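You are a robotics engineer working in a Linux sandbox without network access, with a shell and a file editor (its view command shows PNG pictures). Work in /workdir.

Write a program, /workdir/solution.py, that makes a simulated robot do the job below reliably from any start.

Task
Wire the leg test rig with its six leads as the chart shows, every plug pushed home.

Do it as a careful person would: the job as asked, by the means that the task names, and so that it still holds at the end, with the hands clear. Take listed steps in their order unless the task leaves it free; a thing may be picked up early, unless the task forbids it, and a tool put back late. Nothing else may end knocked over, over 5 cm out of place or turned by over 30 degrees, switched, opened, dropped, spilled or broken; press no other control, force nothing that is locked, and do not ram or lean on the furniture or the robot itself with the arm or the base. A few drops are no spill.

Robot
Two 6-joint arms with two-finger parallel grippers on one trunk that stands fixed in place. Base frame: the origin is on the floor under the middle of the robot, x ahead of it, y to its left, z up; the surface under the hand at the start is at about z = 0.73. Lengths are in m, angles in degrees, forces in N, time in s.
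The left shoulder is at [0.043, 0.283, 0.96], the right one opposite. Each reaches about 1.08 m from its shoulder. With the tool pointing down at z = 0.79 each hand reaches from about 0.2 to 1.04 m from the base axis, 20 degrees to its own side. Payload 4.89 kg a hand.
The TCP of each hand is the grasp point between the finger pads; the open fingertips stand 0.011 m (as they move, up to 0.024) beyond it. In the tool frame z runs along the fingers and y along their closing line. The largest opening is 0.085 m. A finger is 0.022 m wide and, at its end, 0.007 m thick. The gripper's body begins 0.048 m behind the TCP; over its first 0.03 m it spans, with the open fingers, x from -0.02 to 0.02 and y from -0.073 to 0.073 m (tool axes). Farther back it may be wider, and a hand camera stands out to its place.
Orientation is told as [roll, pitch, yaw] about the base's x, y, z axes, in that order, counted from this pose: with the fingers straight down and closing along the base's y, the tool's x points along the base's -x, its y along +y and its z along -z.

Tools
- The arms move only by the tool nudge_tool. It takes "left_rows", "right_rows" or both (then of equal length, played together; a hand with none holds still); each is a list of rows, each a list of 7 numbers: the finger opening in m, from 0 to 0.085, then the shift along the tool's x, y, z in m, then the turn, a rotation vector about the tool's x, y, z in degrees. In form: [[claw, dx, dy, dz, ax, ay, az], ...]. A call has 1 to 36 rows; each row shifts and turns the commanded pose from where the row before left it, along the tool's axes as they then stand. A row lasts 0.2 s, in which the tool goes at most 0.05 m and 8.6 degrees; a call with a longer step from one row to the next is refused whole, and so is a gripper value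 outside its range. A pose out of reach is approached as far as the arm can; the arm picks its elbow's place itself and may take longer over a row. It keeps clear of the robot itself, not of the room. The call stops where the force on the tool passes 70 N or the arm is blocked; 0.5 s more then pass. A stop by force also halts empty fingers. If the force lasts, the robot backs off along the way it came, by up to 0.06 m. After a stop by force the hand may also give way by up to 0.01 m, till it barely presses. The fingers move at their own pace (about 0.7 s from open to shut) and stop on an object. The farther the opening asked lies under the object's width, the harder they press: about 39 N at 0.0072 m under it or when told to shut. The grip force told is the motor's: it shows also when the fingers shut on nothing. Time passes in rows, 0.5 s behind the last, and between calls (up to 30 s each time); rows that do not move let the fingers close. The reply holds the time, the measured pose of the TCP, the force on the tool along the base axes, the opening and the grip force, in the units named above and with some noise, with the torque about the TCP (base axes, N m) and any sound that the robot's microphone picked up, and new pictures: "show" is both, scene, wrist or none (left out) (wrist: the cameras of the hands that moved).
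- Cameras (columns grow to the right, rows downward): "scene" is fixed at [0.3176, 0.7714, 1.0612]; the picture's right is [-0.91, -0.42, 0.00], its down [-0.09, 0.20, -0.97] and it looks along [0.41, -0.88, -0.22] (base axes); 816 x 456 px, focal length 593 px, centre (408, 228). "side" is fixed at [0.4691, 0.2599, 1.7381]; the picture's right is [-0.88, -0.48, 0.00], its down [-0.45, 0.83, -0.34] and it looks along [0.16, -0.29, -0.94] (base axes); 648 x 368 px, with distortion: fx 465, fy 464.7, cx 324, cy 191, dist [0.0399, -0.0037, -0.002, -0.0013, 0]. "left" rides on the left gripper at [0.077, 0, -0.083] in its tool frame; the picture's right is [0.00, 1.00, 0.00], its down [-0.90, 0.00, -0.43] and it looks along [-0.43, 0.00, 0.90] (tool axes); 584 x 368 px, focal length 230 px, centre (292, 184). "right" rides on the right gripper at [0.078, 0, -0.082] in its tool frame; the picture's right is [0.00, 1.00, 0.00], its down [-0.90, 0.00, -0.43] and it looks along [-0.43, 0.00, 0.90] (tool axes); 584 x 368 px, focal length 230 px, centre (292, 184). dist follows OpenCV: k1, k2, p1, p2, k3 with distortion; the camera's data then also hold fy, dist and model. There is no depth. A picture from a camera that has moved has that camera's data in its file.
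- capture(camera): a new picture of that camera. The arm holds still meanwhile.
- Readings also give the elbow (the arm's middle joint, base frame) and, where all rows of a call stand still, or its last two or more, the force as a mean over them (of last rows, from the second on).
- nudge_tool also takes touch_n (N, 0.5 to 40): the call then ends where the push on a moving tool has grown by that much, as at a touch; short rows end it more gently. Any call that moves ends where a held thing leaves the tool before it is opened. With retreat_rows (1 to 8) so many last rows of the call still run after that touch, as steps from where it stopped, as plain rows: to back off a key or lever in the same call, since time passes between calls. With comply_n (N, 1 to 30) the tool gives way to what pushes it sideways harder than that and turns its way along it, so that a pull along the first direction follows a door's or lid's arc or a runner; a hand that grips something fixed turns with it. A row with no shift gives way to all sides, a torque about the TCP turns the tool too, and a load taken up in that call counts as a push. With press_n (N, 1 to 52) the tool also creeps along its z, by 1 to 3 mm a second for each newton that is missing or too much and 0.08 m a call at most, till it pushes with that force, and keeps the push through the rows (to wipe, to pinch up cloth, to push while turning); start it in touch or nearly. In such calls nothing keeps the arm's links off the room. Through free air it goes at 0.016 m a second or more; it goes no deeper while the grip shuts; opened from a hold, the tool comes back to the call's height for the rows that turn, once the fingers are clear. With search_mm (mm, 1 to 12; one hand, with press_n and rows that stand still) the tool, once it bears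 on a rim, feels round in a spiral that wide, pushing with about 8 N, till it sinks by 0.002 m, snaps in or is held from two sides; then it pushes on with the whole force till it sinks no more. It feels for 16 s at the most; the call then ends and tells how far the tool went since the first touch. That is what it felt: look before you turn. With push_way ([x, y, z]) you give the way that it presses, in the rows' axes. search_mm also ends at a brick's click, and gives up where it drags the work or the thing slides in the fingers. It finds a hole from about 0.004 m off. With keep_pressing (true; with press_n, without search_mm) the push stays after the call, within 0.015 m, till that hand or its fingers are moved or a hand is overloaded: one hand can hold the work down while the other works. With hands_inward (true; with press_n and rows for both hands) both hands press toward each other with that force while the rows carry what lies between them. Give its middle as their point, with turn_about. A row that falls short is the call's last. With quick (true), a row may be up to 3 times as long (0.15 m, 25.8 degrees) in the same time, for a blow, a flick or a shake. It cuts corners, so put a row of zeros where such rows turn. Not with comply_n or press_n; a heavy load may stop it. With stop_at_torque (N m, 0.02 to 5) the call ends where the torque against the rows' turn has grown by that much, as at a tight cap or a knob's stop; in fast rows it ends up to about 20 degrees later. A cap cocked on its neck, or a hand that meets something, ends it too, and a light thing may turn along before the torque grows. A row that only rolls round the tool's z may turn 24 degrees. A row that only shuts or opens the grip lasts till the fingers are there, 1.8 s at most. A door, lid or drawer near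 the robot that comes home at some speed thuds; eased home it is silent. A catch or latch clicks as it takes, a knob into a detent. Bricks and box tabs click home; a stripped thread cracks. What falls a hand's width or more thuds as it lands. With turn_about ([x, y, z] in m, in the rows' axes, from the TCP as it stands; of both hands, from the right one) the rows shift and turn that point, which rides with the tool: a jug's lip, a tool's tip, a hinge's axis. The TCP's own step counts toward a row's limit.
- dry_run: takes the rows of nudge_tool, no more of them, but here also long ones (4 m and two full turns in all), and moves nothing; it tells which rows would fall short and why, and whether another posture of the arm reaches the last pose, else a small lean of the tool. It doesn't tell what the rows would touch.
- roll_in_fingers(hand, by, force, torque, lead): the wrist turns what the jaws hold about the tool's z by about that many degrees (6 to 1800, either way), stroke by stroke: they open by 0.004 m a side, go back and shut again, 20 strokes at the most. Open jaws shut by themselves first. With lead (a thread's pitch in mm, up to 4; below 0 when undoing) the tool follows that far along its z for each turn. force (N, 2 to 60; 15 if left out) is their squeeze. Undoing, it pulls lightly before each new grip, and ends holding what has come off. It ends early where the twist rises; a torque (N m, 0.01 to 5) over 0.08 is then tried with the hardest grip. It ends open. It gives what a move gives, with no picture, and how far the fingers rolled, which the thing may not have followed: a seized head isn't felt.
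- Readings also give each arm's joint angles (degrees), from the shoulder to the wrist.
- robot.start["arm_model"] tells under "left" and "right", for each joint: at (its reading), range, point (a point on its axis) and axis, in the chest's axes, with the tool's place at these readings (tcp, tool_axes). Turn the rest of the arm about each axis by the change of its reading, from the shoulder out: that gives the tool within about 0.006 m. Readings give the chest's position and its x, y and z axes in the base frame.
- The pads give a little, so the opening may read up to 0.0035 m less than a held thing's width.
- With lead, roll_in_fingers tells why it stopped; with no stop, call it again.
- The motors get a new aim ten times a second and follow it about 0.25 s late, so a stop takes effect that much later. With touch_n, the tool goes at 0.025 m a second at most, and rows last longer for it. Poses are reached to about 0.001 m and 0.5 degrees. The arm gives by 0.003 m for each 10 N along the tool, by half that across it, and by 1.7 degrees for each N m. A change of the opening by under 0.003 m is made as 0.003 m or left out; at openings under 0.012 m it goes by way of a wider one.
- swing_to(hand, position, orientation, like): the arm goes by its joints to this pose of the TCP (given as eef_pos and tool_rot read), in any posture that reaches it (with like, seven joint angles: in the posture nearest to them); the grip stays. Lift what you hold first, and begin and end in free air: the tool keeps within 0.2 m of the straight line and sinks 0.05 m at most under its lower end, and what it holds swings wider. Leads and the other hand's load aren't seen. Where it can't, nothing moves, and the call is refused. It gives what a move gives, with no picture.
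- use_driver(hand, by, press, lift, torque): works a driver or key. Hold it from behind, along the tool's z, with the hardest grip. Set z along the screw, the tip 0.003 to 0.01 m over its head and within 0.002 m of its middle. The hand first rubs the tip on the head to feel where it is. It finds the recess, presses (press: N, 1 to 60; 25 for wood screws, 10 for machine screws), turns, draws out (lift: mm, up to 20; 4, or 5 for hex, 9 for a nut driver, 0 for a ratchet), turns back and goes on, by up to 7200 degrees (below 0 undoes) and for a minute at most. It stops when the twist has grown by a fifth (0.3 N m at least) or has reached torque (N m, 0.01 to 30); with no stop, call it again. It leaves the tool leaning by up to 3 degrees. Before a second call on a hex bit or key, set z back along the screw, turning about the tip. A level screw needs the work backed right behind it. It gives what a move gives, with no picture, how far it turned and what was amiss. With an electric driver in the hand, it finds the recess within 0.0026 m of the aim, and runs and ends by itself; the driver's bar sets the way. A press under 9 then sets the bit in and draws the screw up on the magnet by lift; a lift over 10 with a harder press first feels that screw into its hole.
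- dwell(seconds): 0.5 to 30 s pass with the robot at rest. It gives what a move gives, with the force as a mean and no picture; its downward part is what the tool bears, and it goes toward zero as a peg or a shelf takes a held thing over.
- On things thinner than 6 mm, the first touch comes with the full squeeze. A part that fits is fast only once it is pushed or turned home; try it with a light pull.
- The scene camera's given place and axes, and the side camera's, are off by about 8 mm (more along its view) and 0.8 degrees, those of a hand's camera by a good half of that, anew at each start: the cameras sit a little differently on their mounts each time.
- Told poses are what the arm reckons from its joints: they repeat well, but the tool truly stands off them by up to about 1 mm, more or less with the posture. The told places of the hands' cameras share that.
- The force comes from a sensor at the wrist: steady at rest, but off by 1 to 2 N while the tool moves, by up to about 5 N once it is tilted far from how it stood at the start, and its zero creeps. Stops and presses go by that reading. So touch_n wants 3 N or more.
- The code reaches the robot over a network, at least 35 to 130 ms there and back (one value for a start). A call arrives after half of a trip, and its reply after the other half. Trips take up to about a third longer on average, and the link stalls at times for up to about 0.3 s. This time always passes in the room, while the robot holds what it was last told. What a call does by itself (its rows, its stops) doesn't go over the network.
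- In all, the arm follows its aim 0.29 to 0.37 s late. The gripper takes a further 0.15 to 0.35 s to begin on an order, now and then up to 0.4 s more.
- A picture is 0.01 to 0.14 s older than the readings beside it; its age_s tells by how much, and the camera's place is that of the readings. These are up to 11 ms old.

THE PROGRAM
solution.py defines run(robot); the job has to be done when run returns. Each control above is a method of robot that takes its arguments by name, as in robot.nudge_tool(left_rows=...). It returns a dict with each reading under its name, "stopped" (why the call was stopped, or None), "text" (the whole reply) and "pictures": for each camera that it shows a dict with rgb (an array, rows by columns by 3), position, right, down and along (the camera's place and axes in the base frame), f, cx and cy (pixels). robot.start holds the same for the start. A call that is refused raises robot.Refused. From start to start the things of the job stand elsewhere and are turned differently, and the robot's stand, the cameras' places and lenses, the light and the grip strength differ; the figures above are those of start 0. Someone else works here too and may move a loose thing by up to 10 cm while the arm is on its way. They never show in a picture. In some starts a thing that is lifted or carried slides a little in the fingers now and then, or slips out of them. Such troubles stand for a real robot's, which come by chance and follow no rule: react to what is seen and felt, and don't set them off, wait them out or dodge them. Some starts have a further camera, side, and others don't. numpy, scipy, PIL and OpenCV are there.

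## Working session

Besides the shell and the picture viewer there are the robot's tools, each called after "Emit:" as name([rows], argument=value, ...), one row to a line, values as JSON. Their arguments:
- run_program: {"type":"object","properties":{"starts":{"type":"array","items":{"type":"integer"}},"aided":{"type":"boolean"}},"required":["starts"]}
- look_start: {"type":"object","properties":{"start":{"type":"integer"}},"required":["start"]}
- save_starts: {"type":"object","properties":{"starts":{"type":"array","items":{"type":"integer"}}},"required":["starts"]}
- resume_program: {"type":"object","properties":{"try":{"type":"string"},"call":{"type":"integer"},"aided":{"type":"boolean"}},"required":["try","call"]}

Start 0 reads:
clock: 0.0
left_eef_pos: [0.5112, 0.2299, 1.1063]
left_tool_rot: [0.0, 0.0, 0.0]
left_wrist_force: [0.0, 0.0, 0.0]
left_moment: [0.0, 0.0, 0.0]
left_finger_gap: 0.0852
left_grip_force: 0.0
left_joint angles: [7.0, -2.6, 0.0, 97.9, 95.3, 90.0, 6.9]
left_elbow: [0.04, 0.415, 1.3852]
right_eef_pos: [0.5123, -0.2278, 1.1085]
right_tool_rot: [0.0, 0.0, 0.0]
right_wrist_force: [0.0, 0.0, 0.0]
right_moment: [0.0, 0.0, 0.0]
right_finger_gap: 0.0852
right_grip_force: 0.0
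right_joint angles: [7.2, -2.4, 0.0, 97.4, 95.0, 90.0, 7.2]
right_elbow: [0.0421, -0.4153, 1.385]
chest position: [0.0, -0.0, 0.9602]
chest axes: [[1.0, 0.0, 0.0], [0.0, 1.0, 0.0], [0.0, 0.0, 1.0]]
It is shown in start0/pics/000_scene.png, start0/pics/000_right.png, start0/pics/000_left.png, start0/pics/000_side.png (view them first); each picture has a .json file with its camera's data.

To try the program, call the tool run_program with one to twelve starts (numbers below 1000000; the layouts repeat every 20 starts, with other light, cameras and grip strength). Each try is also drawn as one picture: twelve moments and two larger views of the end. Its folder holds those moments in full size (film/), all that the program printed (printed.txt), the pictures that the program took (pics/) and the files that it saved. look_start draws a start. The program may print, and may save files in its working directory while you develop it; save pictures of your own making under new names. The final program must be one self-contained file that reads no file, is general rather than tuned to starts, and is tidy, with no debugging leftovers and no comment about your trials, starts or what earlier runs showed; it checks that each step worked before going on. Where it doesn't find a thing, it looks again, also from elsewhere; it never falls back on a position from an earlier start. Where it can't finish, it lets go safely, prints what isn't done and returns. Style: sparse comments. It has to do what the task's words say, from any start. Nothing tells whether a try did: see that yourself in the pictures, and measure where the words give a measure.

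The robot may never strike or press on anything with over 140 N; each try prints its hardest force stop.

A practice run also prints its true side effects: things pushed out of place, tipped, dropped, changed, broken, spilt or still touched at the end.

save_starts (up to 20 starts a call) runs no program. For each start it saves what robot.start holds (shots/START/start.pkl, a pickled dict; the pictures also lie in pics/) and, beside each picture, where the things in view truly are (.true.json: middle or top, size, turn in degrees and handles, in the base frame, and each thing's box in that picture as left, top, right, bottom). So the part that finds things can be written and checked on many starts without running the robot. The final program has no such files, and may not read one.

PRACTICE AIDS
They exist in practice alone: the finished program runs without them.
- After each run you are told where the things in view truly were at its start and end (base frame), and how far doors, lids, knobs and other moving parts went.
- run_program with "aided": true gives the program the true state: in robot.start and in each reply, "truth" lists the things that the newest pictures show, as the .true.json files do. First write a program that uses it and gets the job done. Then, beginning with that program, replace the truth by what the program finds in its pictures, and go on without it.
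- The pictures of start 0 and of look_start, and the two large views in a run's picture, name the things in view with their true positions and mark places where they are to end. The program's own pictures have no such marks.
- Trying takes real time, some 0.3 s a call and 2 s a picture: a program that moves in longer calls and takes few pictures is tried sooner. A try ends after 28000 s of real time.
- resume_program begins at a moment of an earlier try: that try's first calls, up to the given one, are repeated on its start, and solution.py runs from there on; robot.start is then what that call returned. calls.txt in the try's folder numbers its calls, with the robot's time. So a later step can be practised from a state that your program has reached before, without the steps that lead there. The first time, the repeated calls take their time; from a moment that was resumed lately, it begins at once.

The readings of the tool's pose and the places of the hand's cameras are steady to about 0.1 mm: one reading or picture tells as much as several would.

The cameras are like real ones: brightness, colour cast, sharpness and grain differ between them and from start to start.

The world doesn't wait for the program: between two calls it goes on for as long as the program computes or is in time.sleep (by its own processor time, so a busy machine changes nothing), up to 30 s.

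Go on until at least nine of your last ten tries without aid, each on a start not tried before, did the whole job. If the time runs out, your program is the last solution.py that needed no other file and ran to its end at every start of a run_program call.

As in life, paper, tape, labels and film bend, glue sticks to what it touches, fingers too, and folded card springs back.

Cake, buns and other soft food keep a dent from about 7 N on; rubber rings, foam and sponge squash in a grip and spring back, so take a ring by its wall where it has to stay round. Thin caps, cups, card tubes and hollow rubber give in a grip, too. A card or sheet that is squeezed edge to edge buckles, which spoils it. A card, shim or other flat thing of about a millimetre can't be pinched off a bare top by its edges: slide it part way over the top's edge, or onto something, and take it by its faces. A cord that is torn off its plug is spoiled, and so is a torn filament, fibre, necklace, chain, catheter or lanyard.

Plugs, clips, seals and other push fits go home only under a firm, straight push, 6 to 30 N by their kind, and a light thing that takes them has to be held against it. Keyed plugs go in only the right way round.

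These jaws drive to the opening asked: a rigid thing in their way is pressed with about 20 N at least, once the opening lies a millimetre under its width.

```bash
cd /workdir; ls -laR . | head -60; cat start0/pics/*.json
```

```text
.:
total 16
drwxr-xr-x  4 agent agent 4096 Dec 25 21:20 .
drwxr-xr-x 22 root  root  4096 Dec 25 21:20 ..
drwxr-xr-x  2 agent agent 4096 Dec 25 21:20 pics
drwxr-xr-x  3 agent agent 4096 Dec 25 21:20 start0

./pics:
total 8
drwxr-xr-x 2 agent agent 4096 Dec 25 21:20 .
drwxr-xr-x 4 agent agent 4096 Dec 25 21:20 ..

./start0:
total 12
drwxr-xr-x 3 agent agent 4096 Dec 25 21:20 .
drwxr-xr-x 4 agent agent 4096 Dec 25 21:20 ..
drwxr-xr-x 2 agent agent 4096 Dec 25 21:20 pics

./start0/pics:
total 1372
drwxr-xr-x 2 agent agent   4096 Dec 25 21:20 .
drwxr-xr-x 3 agent agent   4096 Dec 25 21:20 ..
-rw-r--r-- 1 agent agent    196 Jan  1  1970 000_left.json
-rw-r--r-- 1 agent agent 275908 Jan  1  1970 000_left.png
-rw-r--r-- 1 agent agent    197 Jan  1  1970 000_right.json
-rw-r--r-- 1 agent agent 272832 Jan  1  1970 000_right.png
-rw-r--r-- 1 agent agent    199 Jan  1  1970 000_scene.json
-rw-r--r-- 1 agent agent 492873 Jan  1  1970 000_scene.png
-rw-r--r-- 1 agent agent    277 Jan  1  1970 000_side.json
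-rw-r--r-- 1 agent agent 330160 Jan  1  1970 000_side.png
{"position": [0.4333, 0.2293, 1.1889], "right": [0.0007, 1.0, -0.001], "down": [0.9024, -0.0002, 0.4309], "along": [0.4309, -0.0013, -0.9024], "f": 230.0, "cx": 292.0, "cy": 184.0, "age_s": 0.076}{"position": [0.4343, -0.2266, 1.1908], "right": [0.0002, 1.0, -0.0016], "down": [0.9028, 0.0005, 0.4301], "along": [0.4301, -0.0015, -0.9028], "f": 230.0, "cx": 292.0, "cy": 184.0, "age_s": 0.106}{"position": [0.3176, 0.7714, 1.0612], "right": [-0.9075, -0.4201, 0.0], "down": [-0.0938, 0.2027, -0.9747], "along": [0.4095, -0.8845, -0.2234], "f": 592.8, "cx": 408.0, "cy": 228.0, "age_s": 0.074}{"position": [0.4691, 0.2599, 1.7381], "right": [-0.8769, -0.4807, 0.0], "down": [-0.4529, 0.8261, -0.3353], "along": [0.1612, -0.294, -0.9421], "f": 465.0, "cx": 324.0, "cy": 191.0, "fy": 464.7, "dist": [0.0399, -0.0037, -0.002, -0.0013, 0], "model": "radial", "age_s": 0.101}
```

View /workdir/start0/pics/000_scene.png

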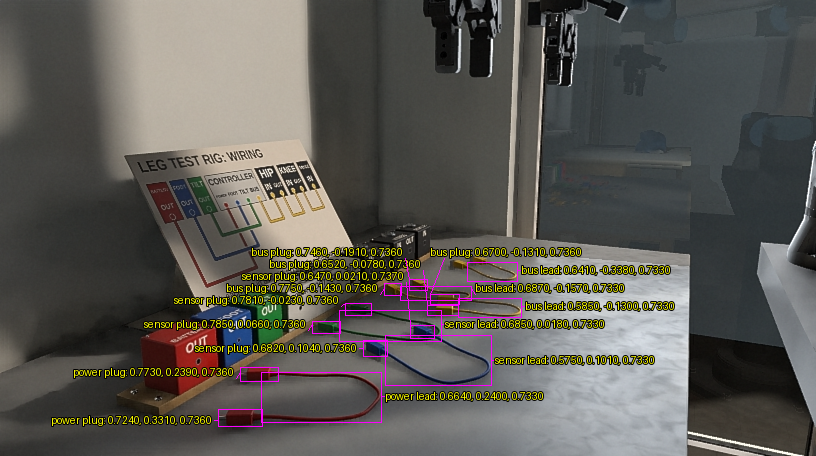

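View /workdir/start0/pics/000_right.png

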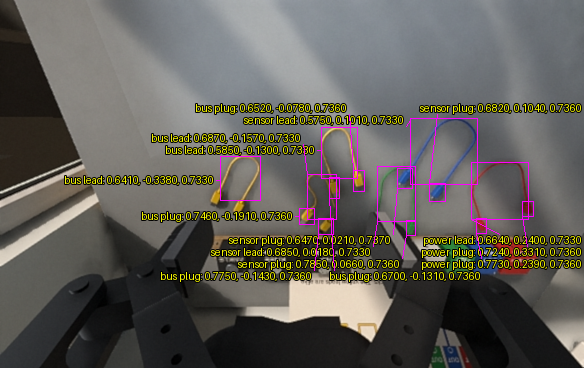

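View /workdir/start0/pics/000_left.png

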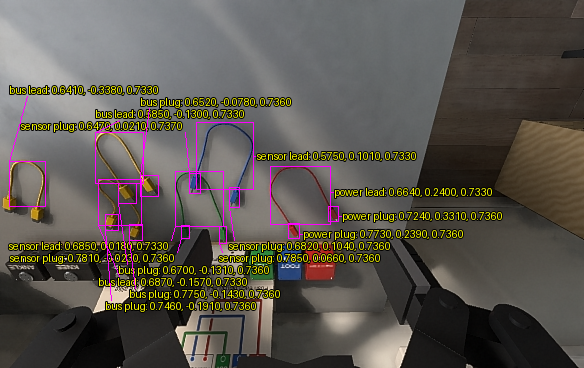

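View /workdir/start0/pics/000_side.png

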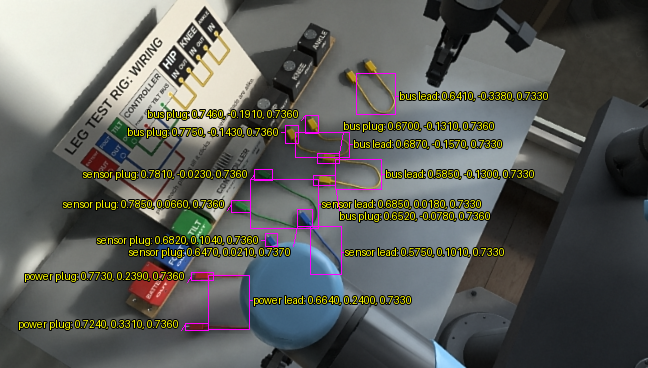

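Emit:
save_starts(starts=[0,1,2,3,4,5,6,7,8,9,10,11,12,13,14,15,16,17,18,19])

```text
shots/0: start.pkl, pics/000_scene.true.json, pics/000_right.true.json, pics/000_left.true.json, pics/000_side.true.json
shots/1: start.pkl, pics/000_scene.true.json, pics/000_right.true.json, pics/000_left.true.json, pics/000_side.true.json
shots/2: start.pkl, pics/000_scene.true.json, pics/000_right.true.json, pics/000_left.true.json, pics/000_side.true.json
shots/3: start.pkl, pics/000_scene.true.json, pics/000_right.true.json, pics/000_left.true.json, pics/000_side.true.json
shots/4: start.pkl, pics/000_scene.true.json, pics/000_right.true.json, pics/000_left.true.json, pics/000_side.true.json
shots/5: start.pkl, pics/000_scene.true.json, pics/000_right.true.json, pics/000_left.true.json, pics/000_side.true.json
shots/6: start.pkl, pics/000_scene.true.json, pics/000_right.true.json, pics/000_left.true.json, pics/000_side.true.json
shots/7: start.pkl, pics/000_scene.true.json, pics/000_right.true.json, pics/000_left.true.json, pics/000_side.true.json
shots/8: start.pkl, pics/000_scene.true.json, pics/000_right.true.json, pics/000_left.true.json, pics/000_side.true.json
shots/9: start.pkl, pics/000_scene.true.json, pics/000_right.true.json, pics/000_left.true.json, pics/000_side.true.json
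shots/10: start.pkl, pics/000_scene.true.json, pics/000_right.true.json, pics/000_left.true.json, pics/000_side.true.json
shots/11: start.pkl, pics/000_scene.true.json, pics/000_right.true.json, pics/000_left.true.json, pics/000_side.true.json
shots/12: start.pkl, pics/000_scene.true.json, pics/000_right.true.json, pics/000_left.true.json, pics/000_side.true.json
shots/13: start.pkl, pics/000_scene.true.json, pics/000_right.true.json, pics/000_left.true.json, pics/000_side.true.json
shots/14: start.pkl, pics/000_scene.true.json, pics/000_right.true.json, pics/000_left.true.json, pics/000_side.true.json
shots/15: start.pkl, pics/000_scene.true.json, pics/000_right.true.json, pics/000_left.true.json, pics/000_side.true.json
shots/16: start.pkl, pics/000_scene.true.json, pics/000_right.true.json, pics/000_left.true.json, pics/000_side.true.json
shots/17: start.pkl, pics/000_scene.true.json, pics/000_right.true.json, pics/000_left.true.json, pics/000_side.true.json
shots/18: start.pkl, pics/000_scene.true.json, pics/000_right.true.json, pics/000_left.true.json, pics/000_side.true.json
shots/19: start.pkl, pics/000_scene.true.json, pics/000_right.true.json, pics/000_left.true.json, pics/000_side.true.json
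```

```bash
cd /workdir; nproc; free -g; python3 -V; pip list 2>/dev/null | head -80; which gcc g++ cc
```

```text
2
               total        used        free      shared  buff/cache   available
Mem:               3           0           3           0           0           3
Swap:              0           0           0
Python 3.13.15which: no gcc in (/usr/local/sbin:/usr/local/bin:/usr/sbin:/usr/bin:/sbin:/bin)
which: no g++ in (/usr/local/sbin:/usr/local/bin:/usr/sbin:/usr/bin:/sbin:/bin)
which: no cc in (/usr/local/sbin:/usr/local/bin:/usr/sbin:/usr/bin:/sbin:/bin)
```

```bash
cd /workdir; ls -R shots/0 shots/1; python3 -c "
import json
for c in ['scene','side','left','right']:
    d=json.load(open(f'shots/0/pics/000_{c}.true.json'))
    print(c, type(d))
    for x in (d if isinstance(d,list) else d.items()): print(x)
"; python3 -c "
import pickle,cv2,numpy,scipy
print(cv2.__version__,numpy.__version__,scipy.__version__)
d=pickle.load(open('shots/0/start.pkl','rb'))
for k,v in d.items():
    if k=='pictures':
        for c,p in v.items(): print(c,{a:(b if a!='rgb' else b.shape) for a,b in p.items()})
    else: print(k,repr(v))
"; python3 -c "
import pkgutil
print([m.name for m in pkgutil.iter_modules() if 'site-packages' in str(m.module_finder)])"
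```

```text
shots/0:
pics
start.pkl

shots/0/pics:
000_left.json
000_left.png
000_left.true.json
000_right.json
000_right.png
000_right.true.json
000_scene.json
000_scene.png
000_scene.true.json
000_side.json
000_side.png
000_side.true.json

shots/1:
pics
start.pkl

shots/1/pics:
000_left.json
000_left.png
000_left.true.json
000_right.json
000_right.png
000_right.true.json
000_scene.json
000_scene.png
000_scene.true.json
000_side.json
000_side.png
000_side.true.json
scene <class 'dict'>
('time_s', 0.0)
('things', [{'name': 'power lead', 'centre': [0.664, 0.24, 0.733], 'corners': [[0.613, 0.263, 0.732], [0.651, 0.189, 0.732], [0.755, 0.229, 0.736], [0.705, 0.321, 0.736]], 'top_z': 0.737, 'box': [261, 372, 381, 422]}, {'name': 'power plug', 'centre': [0.724, 0.331, 0.736], 'size': [0.013, 0.013, 0.046], 'yaw': -62.0, 'tilt': 90, 'foot_top_z': [0.73, 0.743], 'box': [218, 409, 262, 426]}, {'name': 'power plug', 'centre': [0.773, 0.239, 0.736], 'size': [0.013, 0.013, 0.046], 'yaw': -62.0, 'tilt': 90, 'foot_top_z': [0.73, 0.743], 'box': [240, 367, 278, 381]}, {'name': 'sensor lead', 'centre': [0.575, 0.101, 0.733], 'corners': [[0.523, 0.082, 0.732], [0.625, 0.031, 0.737], [0.66, 0.113, 0.736], [0.552, 0.15, 0.732]], 'top_z': 0.737, 'box': [385, 335, 491, 385]}, {'name': 'sensor plug', 'centre': [0.682, 0.104, 0.736], 'size': [0.013, 0.013, 0.051], 'yaw': -113.0, 'tilt': 90, 'foot_top_z': [0.73, 0.743], 'box': [363, 340, 387, 356]}, {'name': 'sensor plug', 'centre': [0.647, 0.021, 0.737], 'size': [0.013, 0.013, 0.051], 'yaw': -113.0, 'tilt': 89, 'foot_top_z': [0.73, 0.744], 'box': [410, 325, 434, 338]}, {'name': 'sensor lead', 'centre': [0.685, 0.018, 0.733], 'corners': [[0.632, 0.035, 0.732], [0.633, -0.01, 0.732], [0.757, -0.022, 0.736], [0.761, 0.068, 0.736]], 'top_z': 0.737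, 'box': [339, 310, 441, 341]}, {'name': 'sensor plug', 'centre': [0.785, 0.066, 0.736], 'size': [0.013, 0.013, 0.051], 'yaw': -93.0, 'tilt': 90, 'foot_top_z': [0.73, 0.743], 'box': [312, 321, 340, 333]}, {'name': 'sensor plug', 'centre': [0.781, -0.023, 0.736], 'size': [0.013, 0.013, 0.051], 'yaw': -93.0, 'tilt': 90, 'foot_top_z': [0.73, 0.743], 'box': [345, 303, 371, 315]}, {'name': 'bus lead', 'centre': [0.585, -0.13, 0.733], 'corners': [[0.541, -0.122, 0.732], [0.557, -0.16, 0.732], [0.648, -0.139, 0.736], [0.63, -0.086, 0.736]], 'top_z': 0.737, 'box': [458, 298, 521, 317]}, {'name': 'bus plug', 'centre': [0.652, -0.078, 0.736], 'size': [0.016, 0.013, 0.05], 'yaw': -71.0, 'tilt': 90, 'foot_top_z': [0.73, 0.743], 'box': [427, 305, 458, 315]}, {'name': 'bus plug', 'centre': [0.67, -0.131, 0.736], 'size': [0.016, 0.013, 0.05], 'yaw': -71.0, 'tilt': 90, 'foot_top_z': [0.73, 0.743], 'box': [430, 294, 459, 304]}, {'name': 'bus lead', 'centre': [0.687, -0.157, 0.733], 'corners': [[0.644, -0.159, 0.732], [0.647, -0.187, 0.732], [0.756, -0.131, 0.736], [0.748, -0.126, 0.736]], 'top_z': 0.737, 'box': [400, 286, 471, 300]}, {'name': 'bus plug', 'centre': [0.775, -0.143, 0.736], 'size': [0.016, 0.013, 0.05], 'yaw': -122.0, 'tilt': 90, 'foot_top_z': [0.73, 0.743], 'box': [384, 283, 401, 295]}, {'name': 'bus plug', 'centre': [0.746, -0.191, 0.736], 'size': [0.016, 0.013, 0.05], 'yaw': -122.0, 'tilt': 90, 'foot_top_z': [0.73, 0.743], 'box': [409, 279, 427, 290]}, {'name': 'bus lead', 'centre': [0.641, -0.338, 0.733], 'corners': [[0.6, -0.338, 0.732], [0.677, -0.39, 0.736], [0.704, -0.341, 0.736], [0.618, -0.3, 0.732]], 'top_z': 0.737, 'box': [467, 262, 517, 281]}])
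side <class 'dict'>
('time_s', 0.0)
('things', [{'name': 'power lead', 'centre': [0.664, 0.24, 0.733], 'corners': [[0.613, 0.263, 0.732], [0.651, 0.189, 0.732], [0.755, 0.229, 0.736], [0.705, 0.321, 0.736]], 'top_z': 0.737, 'box': [208, 275, 249, 329]}, {'name': 'power plug', 'centre': [0.724, 0.331, 0.736], 'size': [0.013, 0.013, 0.046], 'yaw': -62.0, 'tilt': 90, 'foot_top_z': [0.73, 0.743], 'box': [185, 323, 208, 330]}, {'name': 'power plug', 'centre': [0.773, 0.239, 0.736], 'size': [0.013, 0.013, 0.046], 'yaw': -62.0, 'tilt': 90, 'foot_top_z': [0.73, 0.743], 'box': [191, 272, 213, 280]}, {'name': 'sensor lead', 'centre': [0.575, 0.101, 0.733], 'corners': [[0.523, 0.082, 0.732], [0.625, 0.031, 0.737], [0.66, 0.113, 0.736], [0.552, 0.15, 0.732]], 'top_z': 0.737, 'box': [310, 226, 341, 274]}, {'name': 'sensor plug', 'centre': [0.682, 0.104, 0.736], 'size': [0.013, 0.013, 0.051], 'yaw': -113.0, 'tilt': 90, 'foot_top_z': [0.73, 0.743], 'box': [265, 233, 277, 246]}, {'name': 'sensor plug', 'centre': [0.647, 0.021, 0.737], 'size': [0.013, 0.013, 0.051], 'yaw': -113.0, 'tilt': 89, 'foot_top_z': [0.73, 0.744], 'box': [297, 209, 312, 226]}, {'name': 'sensor lead', 'centre': [0.685, 0.018, 0.733], 'corners': [[0.632, 0.035, 0.732], [0.633, -0.01, 0.732], [0.757, -0.022, 0.736], [0.761, 0.068, 0.736]], 'top_z': 0.737, 'box': [250, 179, 318, 228]}, {'name': 'sensor plug', 'centre': [0.785, 0.066, 0.736], 'size': [0.013, 0.013, 0.051], 'yaw': -93.0, 'tilt': 90, 'foot_top_z': [0.73, 0.743], 'box': [231, 200, 250, 212]}, {'name': 'sensor plug', 'centre': [0.781, -0.023, 0.736], 'size': [0.013, 0.013, 0.051], 'yaw': -93.0, 'tilt': 90, 'foot_top_z': [0.73, 0.743], 'box': [254, 169, 272, 180]}, {'name': 'bus lead', 'centre': [0.585, -0.13, 0.733], 'corners': [[0.541, -0.122, 0.732], [0.557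, -0.16, 0.732], [0.648, -0.139, 0.736], [0.63, -0.086, 0.736]], 'top_z': 0.737, 'box': [335, 159, 381, 189]}, {'name': 'bus plug', 'centre': [0.652, -0.078, 0.736], 'size': [0.016, 0.013, 0.05], 'yaw': -71.0, 'tilt': 90, 'foot_top_z': [0.73, 0.743], 'box': [313, 175, 335, 185]}, {'name': 'bus plug', 'centre': [0.67, -0.131, 0.736], 'size': [0.016, 0.013, 0.05], 'yaw': -71.0, 'tilt': 90, 'foot_top_z': [0.73, 0.743], 'box': [317, 153, 339, 163]}, {'name': 'bus lead', 'centre': [0.687, -0.157, 0.733], 'corners': [[0.644, -0.159, 0.732], [0.647, -0.187, 0.732], [0.756, -0.131, 0.736], [0.748, -0.126, 0.736]], 'top_z': 0.737, 'box': [295, 132, 349, 157]}, {'name': 'bus plug', 'centre': [0.775, -0.143, 0.736], 'size': [0.016, 0.013, 0.05], 'yaw': -122.0, 'tilt': 90, 'foot_top_z': [0.73, 0.743], 'box': [285, 125, 298, 143]}, {'name': 'bus plug', 'centre': [0.746, -0.191, 0.736], 'size': [0.016, 0.013, 0.05], 'yaw': -122.0, 'tilt': 90, 'foot_top_z': [0.73, 0.743], 'box': [305, 115, 318, 133]}, {'name': 'bus lead', 'centre': [0.641, -0.338, 0.733], 'corners': [[0.6, -0.338, 0.732], [0.677, -0.39, 0.736], [0.704, -0.341, 0.736], [0.618, -0.3, 0.732]], 'top_z': 0.737, 'box': [356, 73, 395, 114]}])
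left <class 'dict'>
('time_s', 0.0)
('things', [{'name': 'power lead', 'centre': [0.664, 0.24, 0.733], 'corners': [[0.613, 0.263, 0.732], [0.651, 0.189, 0.732], [0.755, 0.229, 0.736], [0.705, 0.321, 0.736]], 'top_z': 0.737, 'box': [270, 166, 330, 224]}, {'name': 'power plug', 'centre': [0.724, 0.331, 0.736], 'size': [0.013, 0.013, 0.046], 'yaw': -62.0, 'tilt': 90, 'foot_top_z': [0.73, 0.743], 'box': [328, 206, 338, 221]}, {'name': 'power plug', 'centre': [0.773, 0.239, 0.736], 'size': [0.013, 0.013, 0.046], 'yaw': -62.0, 'tilt': 90, 'foot_top_z': [0.73, 0.743], 'box': [288, 223, 299, 238]}, {'name': 'sensor lead', 'centre': [0.575, 0.101, 0.733], 'corners': [[0.523, 0.082, 0.732], [0.625, 0.031, 0.737], [0.66, 0.113, 0.736], [0.552, 0.15, 0.732]], 'top_z': 0.737, 'box': [196, 122, 253, 189]}, {'name': 'sensor plug', 'centre': [0.682, 0.104, 0.736], 'size': [0.013, 0.013, 0.051], 'yaw': -113.0, 'tilt': 90, 'foot_top_z': [0.73, 0.743], 'box': [229, 187, 239, 207]}, {'name': 'sensor plug', 'centre': [0.647, 0.021, 0.737], 'size': [0.013, 0.013, 0.051], 'yaw': -113.0, 'tilt': 89, 'foot_top_z': [0.73, 0.744], 'box': [189, 173, 200, 193]}, {'name': 'sensor lead', 'centre': [0.685, 0.018, 0.733], 'corners': [[0.632, 0.035, 0.732], [0.633, -0.01, 0.732], [0.757, -0.022, 0.736], [0.761, 0.068, 0.736]], 'top_z': 0.737, 'box': [175, 171, 223, 226]}, {'name': 'sensor plug', 'centre': [0.785, 0.066, 0.736], 'size': [0.013, 0.013, 0.051], 'yaw': -93.0, 'tilt': 90, 'foot_top_z': [0.73, 0.743], 'box': [219, 226, 226, 243]}, {'name': 'sensor plug', 'centre': [0.781, -0.023, 0.736], 'size': [0.013, 0.013, 0.051], 'yaw': -93.0, 'tilt': 90, 'foot_top_z': [0.73, 0.743], 'box': [181, 225, 189, 238]}, {'name': 'bus lead', 'centre': [0.585, -0.13, 0.733], 'corners': [[0.541, -0.122, 0.732], [0.557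, -0.16, 0.732], [0.648, -0.139, 0.736], [0.63, -0.086, 0.736]], 'top_z': 0.737, 'box': [95, 132, 143, 183]}, {'name': 'bus plug', 'centre': [0.652, -0.078, 0.736], 'size': [0.016, 0.013, 0.05], 'yaw': -71.0, 'tilt': 90, 'foot_top_z': [0.73, 0.743], 'box': [140, 175, 158, 196]}, {'name': 'bus plug', 'centre': [0.67, -0.131, 0.736], 'size': [0.016, 0.013, 0.05], 'yaw': -71.0, 'tilt': 90, 'foot_top_z': [0.73, 0.743], 'box': [118, 183, 136, 203]}, {'name': 'bus lead', 'centre': [0.687, -0.157, 0.733], 'corners': [[0.644, -0.159, 0.732], [0.647, -0.187, 0.732], [0.756, -0.131, 0.736], [0.748, -0.126, 0.736]], 'top_z': 0.737, 'box': [98, 179, 141, 225]}, {'name': 'bus plug', 'centre': [0.775, -0.143, 0.736], 'size': [0.016, 0.013, 0.05], 'yaw': -122.0, 'tilt': 90, 'foot_top_z': [0.73, 0.743], 'box': [129, 224, 142, 240]}, {'name': 'bus plug', 'centre': [0.746, -0.191, 0.736], 'size': [0.016, 0.013, 0.05], 'yaw': -122.0, 'tilt': 90, 'foot_top_z': [0.73, 0.743], 'box': [105, 214, 118, 230]}, {'name': 'bus lead', 'centre': [0.641, -0.338, 0.733], 'corners': [[0.6, -0.338, 0.732], [0.677, -0.39, 0.736], [0.704, -0.341, 0.736], [0.618, -0.3, 0.732]], 'top_z': 0.737, 'box': [9, 161, 45, 206]}])
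right <class 'dict'>
('time_s', 0.0)
('things', [{'name': 'power lead', 'centre': [0.664, 0.24, 0.733], 'corners': [[0.613, 0.263, 0.732], [0.651, 0.189, 0.732], [0.755, 0.229, 0.736], [0.705, 0.321, 0.736]], 'top_z': 0.737, 'box': [471, 162, 528, 219]}, {'name': 'power plug', 'centre': [0.724, 0.331, 0.736], 'size': [0.013, 0.013, 0.046], 'yaw': -62.0, 'tilt': 90, 'foot_top_z': [0.73, 0.743], 'box': [522, 201, 533, 216]}, {'name': 'power plug', 'centre': [0.773, 0.239, 0.736], 'size': [0.013, 0.013, 0.046], 'yaw': -62.0, 'tilt': 90, 'foot_top_z': [0.73, 0.743], 'box': [476, 218, 486, 233]}, {'name': 'sensor lead', 'centre': [0.575, 0.101, 0.733], 'corners': [[0.523, 0.082, 0.732], [0.625, 0.031, 0.737], [0.66, 0.113, 0.736], [0.552, 0.15, 0.732]], 'top_z': 0.737, 'box': [410, 118, 477, 184]}, {'name': 'sensor plug', 'centre': [0.682, 0.104, 0.736], 'size': [0.013, 0.013, 0.051], 'yaw': -113.0, 'tilt': 90, 'foot_top_z': [0.73, 0.743], 'box': [429, 183, 445, 201]}, {'name': 'sensor plug', 'centre': [0.647, 0.021, 0.737], 'size': [0.013, 0.013, 0.051], 'yaw': -113.0, 'tilt': 89, 'foot_top_z': [0.73, 0.744], 'box': [397, 168, 412, 188]}, {'name': 'sensor lead', 'centre': [0.685, 0.018, 0.733], 'corners': [[0.632, 0.035, 0.732], [0.633, -0.01, 0.732], [0.757, -0.022, 0.736], [0.761, 0.068, 0.736]], 'top_z': 0.737, 'box': [377, 166, 415, 221]}, {'name': 'sensor plug', 'centre': [0.785, 0.066, 0.736], 'size': [0.013, 0.013, 0.051], 'yaw': -93.0, 'tilt': 90, 'foot_top_z': [0.73, 0.743], 'box': [406, 220, 415, 235]}, {'name': 'sensor plug', 'centre': [0.781, -0.023, 0.736], 'size': [0.013, 0.013, 0.051], 'yaw': -93.0, 'tilt': 90, 'foot_top_z': [0.73, 0.743]}, {'name': 'bus lead', 'centre': [0.585, -0.13, 0.733], 'corners': [[0.541, -0.122, 0.732], [0.557, -0.16, 0.732], [0.648,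 -0.139, 0.736], [0.63, -0.086, 0.736]], 'top_z': 0.737, 'box': [321, 127, 357, 178]}, {'name': 'bus plug', 'centre': [0.652, -0.078, 0.736], 'size': [0.016, 0.013, 0.05], 'yaw': -71.0, 'tilt': 90, 'foot_top_z': [0.73, 0.743], 'box': [353, 170, 364, 191]}, {'name': 'bus plug', 'centre': [0.67, -0.131, 0.736], 'size': [0.016, 0.013, 0.05], 'yaw': -71.0, 'tilt': 90, 'foot_top_z': [0.73, 0.743], 'box': [329, 177, 339, 198]}, {'name': 'bus lead', 'centre': [0.687, -0.157, 0.733], 'corners': [[0.644, -0.159, 0.732], [0.647, -0.187, 0.732], [0.756, -0.131, 0.736], [0.748, -0.126, 0.736]], 'top_z': 0.737, 'box': [307, 174, 336, 219]}, {'name': 'bus plug', 'centre': [0.775, -0.143, 0.736], 'size': [0.016, 0.013, 0.05], 'yaw': -122.0, 'tilt': 90, 'foot_top_z': [0.73, 0.743], 'box': [318, 218, 333, 234]}, {'name': 'bus plug', 'centre': [0.746, -0.191, 0.736], 'size': [0.016, 0.013, 0.05], 'yaw': -122.0, 'tilt': 90, 'foot_top_z': [0.73, 0.743], 'box': [299, 208, 314, 224]}, {'name': 'bus lead', 'centre': [0.641, -0.338, 0.733], 'corners': [[0.6, -0.338, 0.732], [0.677, -0.39, 0.736], [0.704, -0.341, 0.736], [0.618, -0.3, 0.732]], 'top_z': 0.737, 'box': [220, 156, 260, 200]}])
4.12.0 2.3.5 1.16.1
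stopped None
text 'clock: 0.0\nleft_eef_pos: [0.5112, 0.2299, 1.1063]\nleft_tool_rot: [0.0, 0.0, 0.0]\nleft_wrist_force: [0.0, 0.0, 0.0]\nleft_moment: [0.0, 0.0, 0.0]\nleft_finger_gap: 0.0852\nleft_grip_force: 0.0\nleft_joint angles: [7.0, -2.6, 0.0, 97.9, 95.3, 90.0, 6.9]\nleft_elbow: [0.04, 0.415, 1.3852]\nright_eef_pos: [0.5123, -0.2278, 1.1085]\nright_tool_rot: [0.0, 0.0, 0.0]\nright_wrist_force: [0.0, 0.0, 0.0]\nright_moment: [0.0, 0.0, 0.0]\nright_finger_gap: 0.0852\nright_grip_force: 0.0\nright_joint angles: [7.2, -2.4, 0.0, 97.4, 95.0, 90.0, 7.2]\nright_elbow: [0.0421, -0.4153, 1.385]\nchest position: [0.0, -0.0, 0.9602]\nchest axes: [[1.0, 0.0, 0.0], [0.0, 1.0, 0.0], [0.0, 0.0, 1.0]]'
clock 0.0
left_eef_pos [0.5112, 0.2299, 1.1063]
left_tool_rot [0.0, 0.0, 0.0]
left_wrist_force [0.0, 0.0, 0.0]
left_moment [0.0, 0.0, 0.0]
left_finger_gap 0.0852
left_grip_force 0.0
left_joint angles [7.0, -2.6, 0.0, 97.9, 95.3, 90.0, 6.9]
left_elbow [0.04, 0.415, 1.3852]
right_eef_pos [0.5123, -0.2278, 1.1085]
right_tool_rot [0.0, 0.0, 0.0]
right_wrist_force [0.0, 0.0, 0.0]
right_moment [0.0, 0.0, 0.0]
right_finger_gap 0.0852
right_grip_force 0.0
right_joint angles [7.2, -2.4, 0.0, 97.4, 95.0, 90.0, 7.2]
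right_elbow [0.0421, -0.4153, 1.385]
chest position [0.0, -0.0, 0.9602]
chest axes [[1.0, 0.0, 0.0], [0.0, 1.0, 0.0], [0.0, 0.0, 1.0]]
scene {'position': array([0.3176, 0.7714, 1.0612]), 'right': array([-0.9075, -0.4201,  0.    ]), 'down': array([-0.0938,  0.2027, -0.9747]), 'along': array([ 0.4095, -0.8845, -0.2234]), 'f': 592.8, 'cx': 408.0, 'cy': 228.0, 'age_s': 0.074, 'rgb': (456, 816, 3)}
right {'position': array([ 0.4343, -0.2266,  1.1908]), 'right': array([ 2.0e-04,  1.0e+00, -1.6e-03]), 'down': array([9.028e-01, 5.000e-04, 4.301e-01]), 'along': array([ 0.4301, -0.0015, -0.9028]), 'f': 230.0, 'cx': 292.0, 'cy': 184.0, 'age_s': 0.106, 'rgb': (368, 584, 3)}
left {'position': array([0.4333, 0.2293, 1.1889]), 'right': array([ 7.e-04,  1.e+00, -1.e-03]), 'down': array([ 9.024e-01, -2.000e-04,  4.309e-01]), 'along': array([ 0.4309, -0.0013, -0.9024]), 'f': 230.0, 'cx': 292.0, 'cy': 184.0, 'age_s': 0.076, 'rgb': (368, 584, 3)}
side {'position': array([0.4691, 0.2599, 1.7381]), 'right': array([-0.8769, -0.4807,  0.    ]), 'down': array([-0.4529,  0.8261, -0.3353]), 'along': array([ 0.1612, -0.294 , -0.9421]), 'f': 465.0, 'cx': 324.0, 'cy': 191.0, 'fy': 464.7, 'dist': array([ 0.0399, -0.0037, -0.002 , -0.0013,  0.    ]), 'model': 'radial', 'age_s': 0.101, 'rgb': (368, 648, 3)}
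arm_model {'left': {'at': [6.97, -2.62, 0.0, 97.93, 95.3, 89.99, 6.93], 'range': [[-170.0, 170.0], [-95.0, 112.0], [0.0, 0.0], [2.0, 164.0], [-66.0, 273.0], [-170.0, 170.0], [-175.0, 175.0]], 'point': [[0.06, 0.42, 0.0], [0.0433, 0.283, 0.0], [0.0433, 0.283, 0.0], [0.0399, 0.4154, 0.4246], [0.4273, 0.3681, 0.3883], [0.4119, 0.242, 0.3883], [0.5111, 0.2298, 0.2883]], 'axis': [[0.0, 0.0, -1.0], [0.1213, 0.9926, 0.0], [0.0, 0.0, 0.0], [0.1213, 0.9926, 0.0], [-0.1213, -0.9926, 0.0], [0.9926, -0.1213, -0.0001], [0.0001, 0.0002, 1.0]], 'slides': [False, False, False, False, False, False, False], 'tcp': [0.5111, 0.2298, 0.1463], 'tool_axes': [[-1.0, 0.0006, 0.0001], [0.0006, 1.0, -0.0002], [-0.0001, -0.0002, -1.0]]}, 'right': {'at': [7.2, -2.38, 0.0, 97.4, 94.98, 90.03, 7.21], 'range': [[-170.0, 170.0], [-95.0, 112.0], [0.0, 0.0], [2.0, 164.0], [-66.0, 273.0], [-170.0, 170.0], [-175.0, 175.0]], 'point': [[0.06, -0.42, 0.0], [0.0427, -0.2831, 0.0], [0.0427, -0.2831, 0.0], [0.0416, -0.4153, 0.4246], [0.4291, -0.3663, 0.3903], [0.4131, -0.2403, 0.3903], [0.5123, -0.2278, 0.2902]], 'axis': [[0.0, 0.0, 1.0], [-0.1254, 0.9921, 0.0], [0.0, 0.0, 0.0], [-0.1254, 0.9921, 0.0], [0.1254, -0.9921, 0.0], [-0.9921, -0.1254, 0.0008], [-0.0007, -0.0006, -1.0]], 'slides': [False, False, False, False, False, False, False], 'tcp': [0.5122, -0.2279, 0.1482], 'tool_axes': [[-1.0, 0.0, 0.0007], [0.0, 1.0, -0.0006], [-0.0007, -0.0006, -1.0]]}}
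['OpenGL', 'PIL', 'absl', 'etils', 'fsspec', 'glfw', 'importlib_resources', 'mujoco', 'numpy', 'scipy', 'typing_extensions', 'zipp']
```

```bash
cd /workdir; mkdir -p v; cat > mont.py <<'E'
import cv2,numpy as np,sys
def mont(files,out,cols=2,scale=1.0,crop=None):
    ims=[]
    for f in files:
        im=cv2.imread(f) if isinstance(f,str) else f
        if im is None: im=np.zeros((10,10,3),np.uint8)
        if crop: im=im[crop[1]:crop[3],crop[0]:crop[2]]
        if scale!=1: im=cv2.resize(im,None,fx=scale,fy=scale,interpolation=cv2.INTER_CUBIC if scale>1 else cv2.INTER_AREA)
        ims.append(im)
    h=max(i.shape[0] for i in ims);w=max(i.shape[1] for i in ims)
    rows=(len(ims)+cols-1)//cols
    M=np.zeros((rows*h,cols*w,3),np.uint8)
    for k,i in enumerate(ims):
        M[k//cols*h:k//cols*h+i.shape[0],k%cols*w:k%cols*w+i.shape[1]]=i
    cv2.imwrite(out,M)
E
python3 -c "
from mont import *
mont(['shots/0/pics/000_scene.png'],'v/a.png',1,3,(100,130,560,456))
mont(['shots/0/pics/000_side.png'],'v/b.png',1,3,(40,0,460,368))
mont([f'shots/{i}/pics/000_scene.png' for i in range(1,7)],'v/c.png',2,1)
"; ls shots/*/pics/000_side.png
```

```text
shots/0/pics/000_side.png
shots/1/pics/000_side.png
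shots/10/pics/000_side.png
shots/11/pics/000_side.png
shots/12/pics/000_side.png
shots/13/pics/000_side.png
shots/14/pics/000_side.png
shots/15/pics/000_side.png
shots/16/pics/000_side.png
shots/17/pics/000_side.png
shots/18/pics/000_side.png
shots/19/pics/000_side.png
shots/2/pics/000_side.png
shots/3/pics/000_side.png
shots/4/pics/000_side.png
shots/5/pics/000_side.png
shots/6/pics/000_side.png
shots/7/pics/000_side.png
shots/8/pics/000_side.png
shots/9/pics/000_side.png
```

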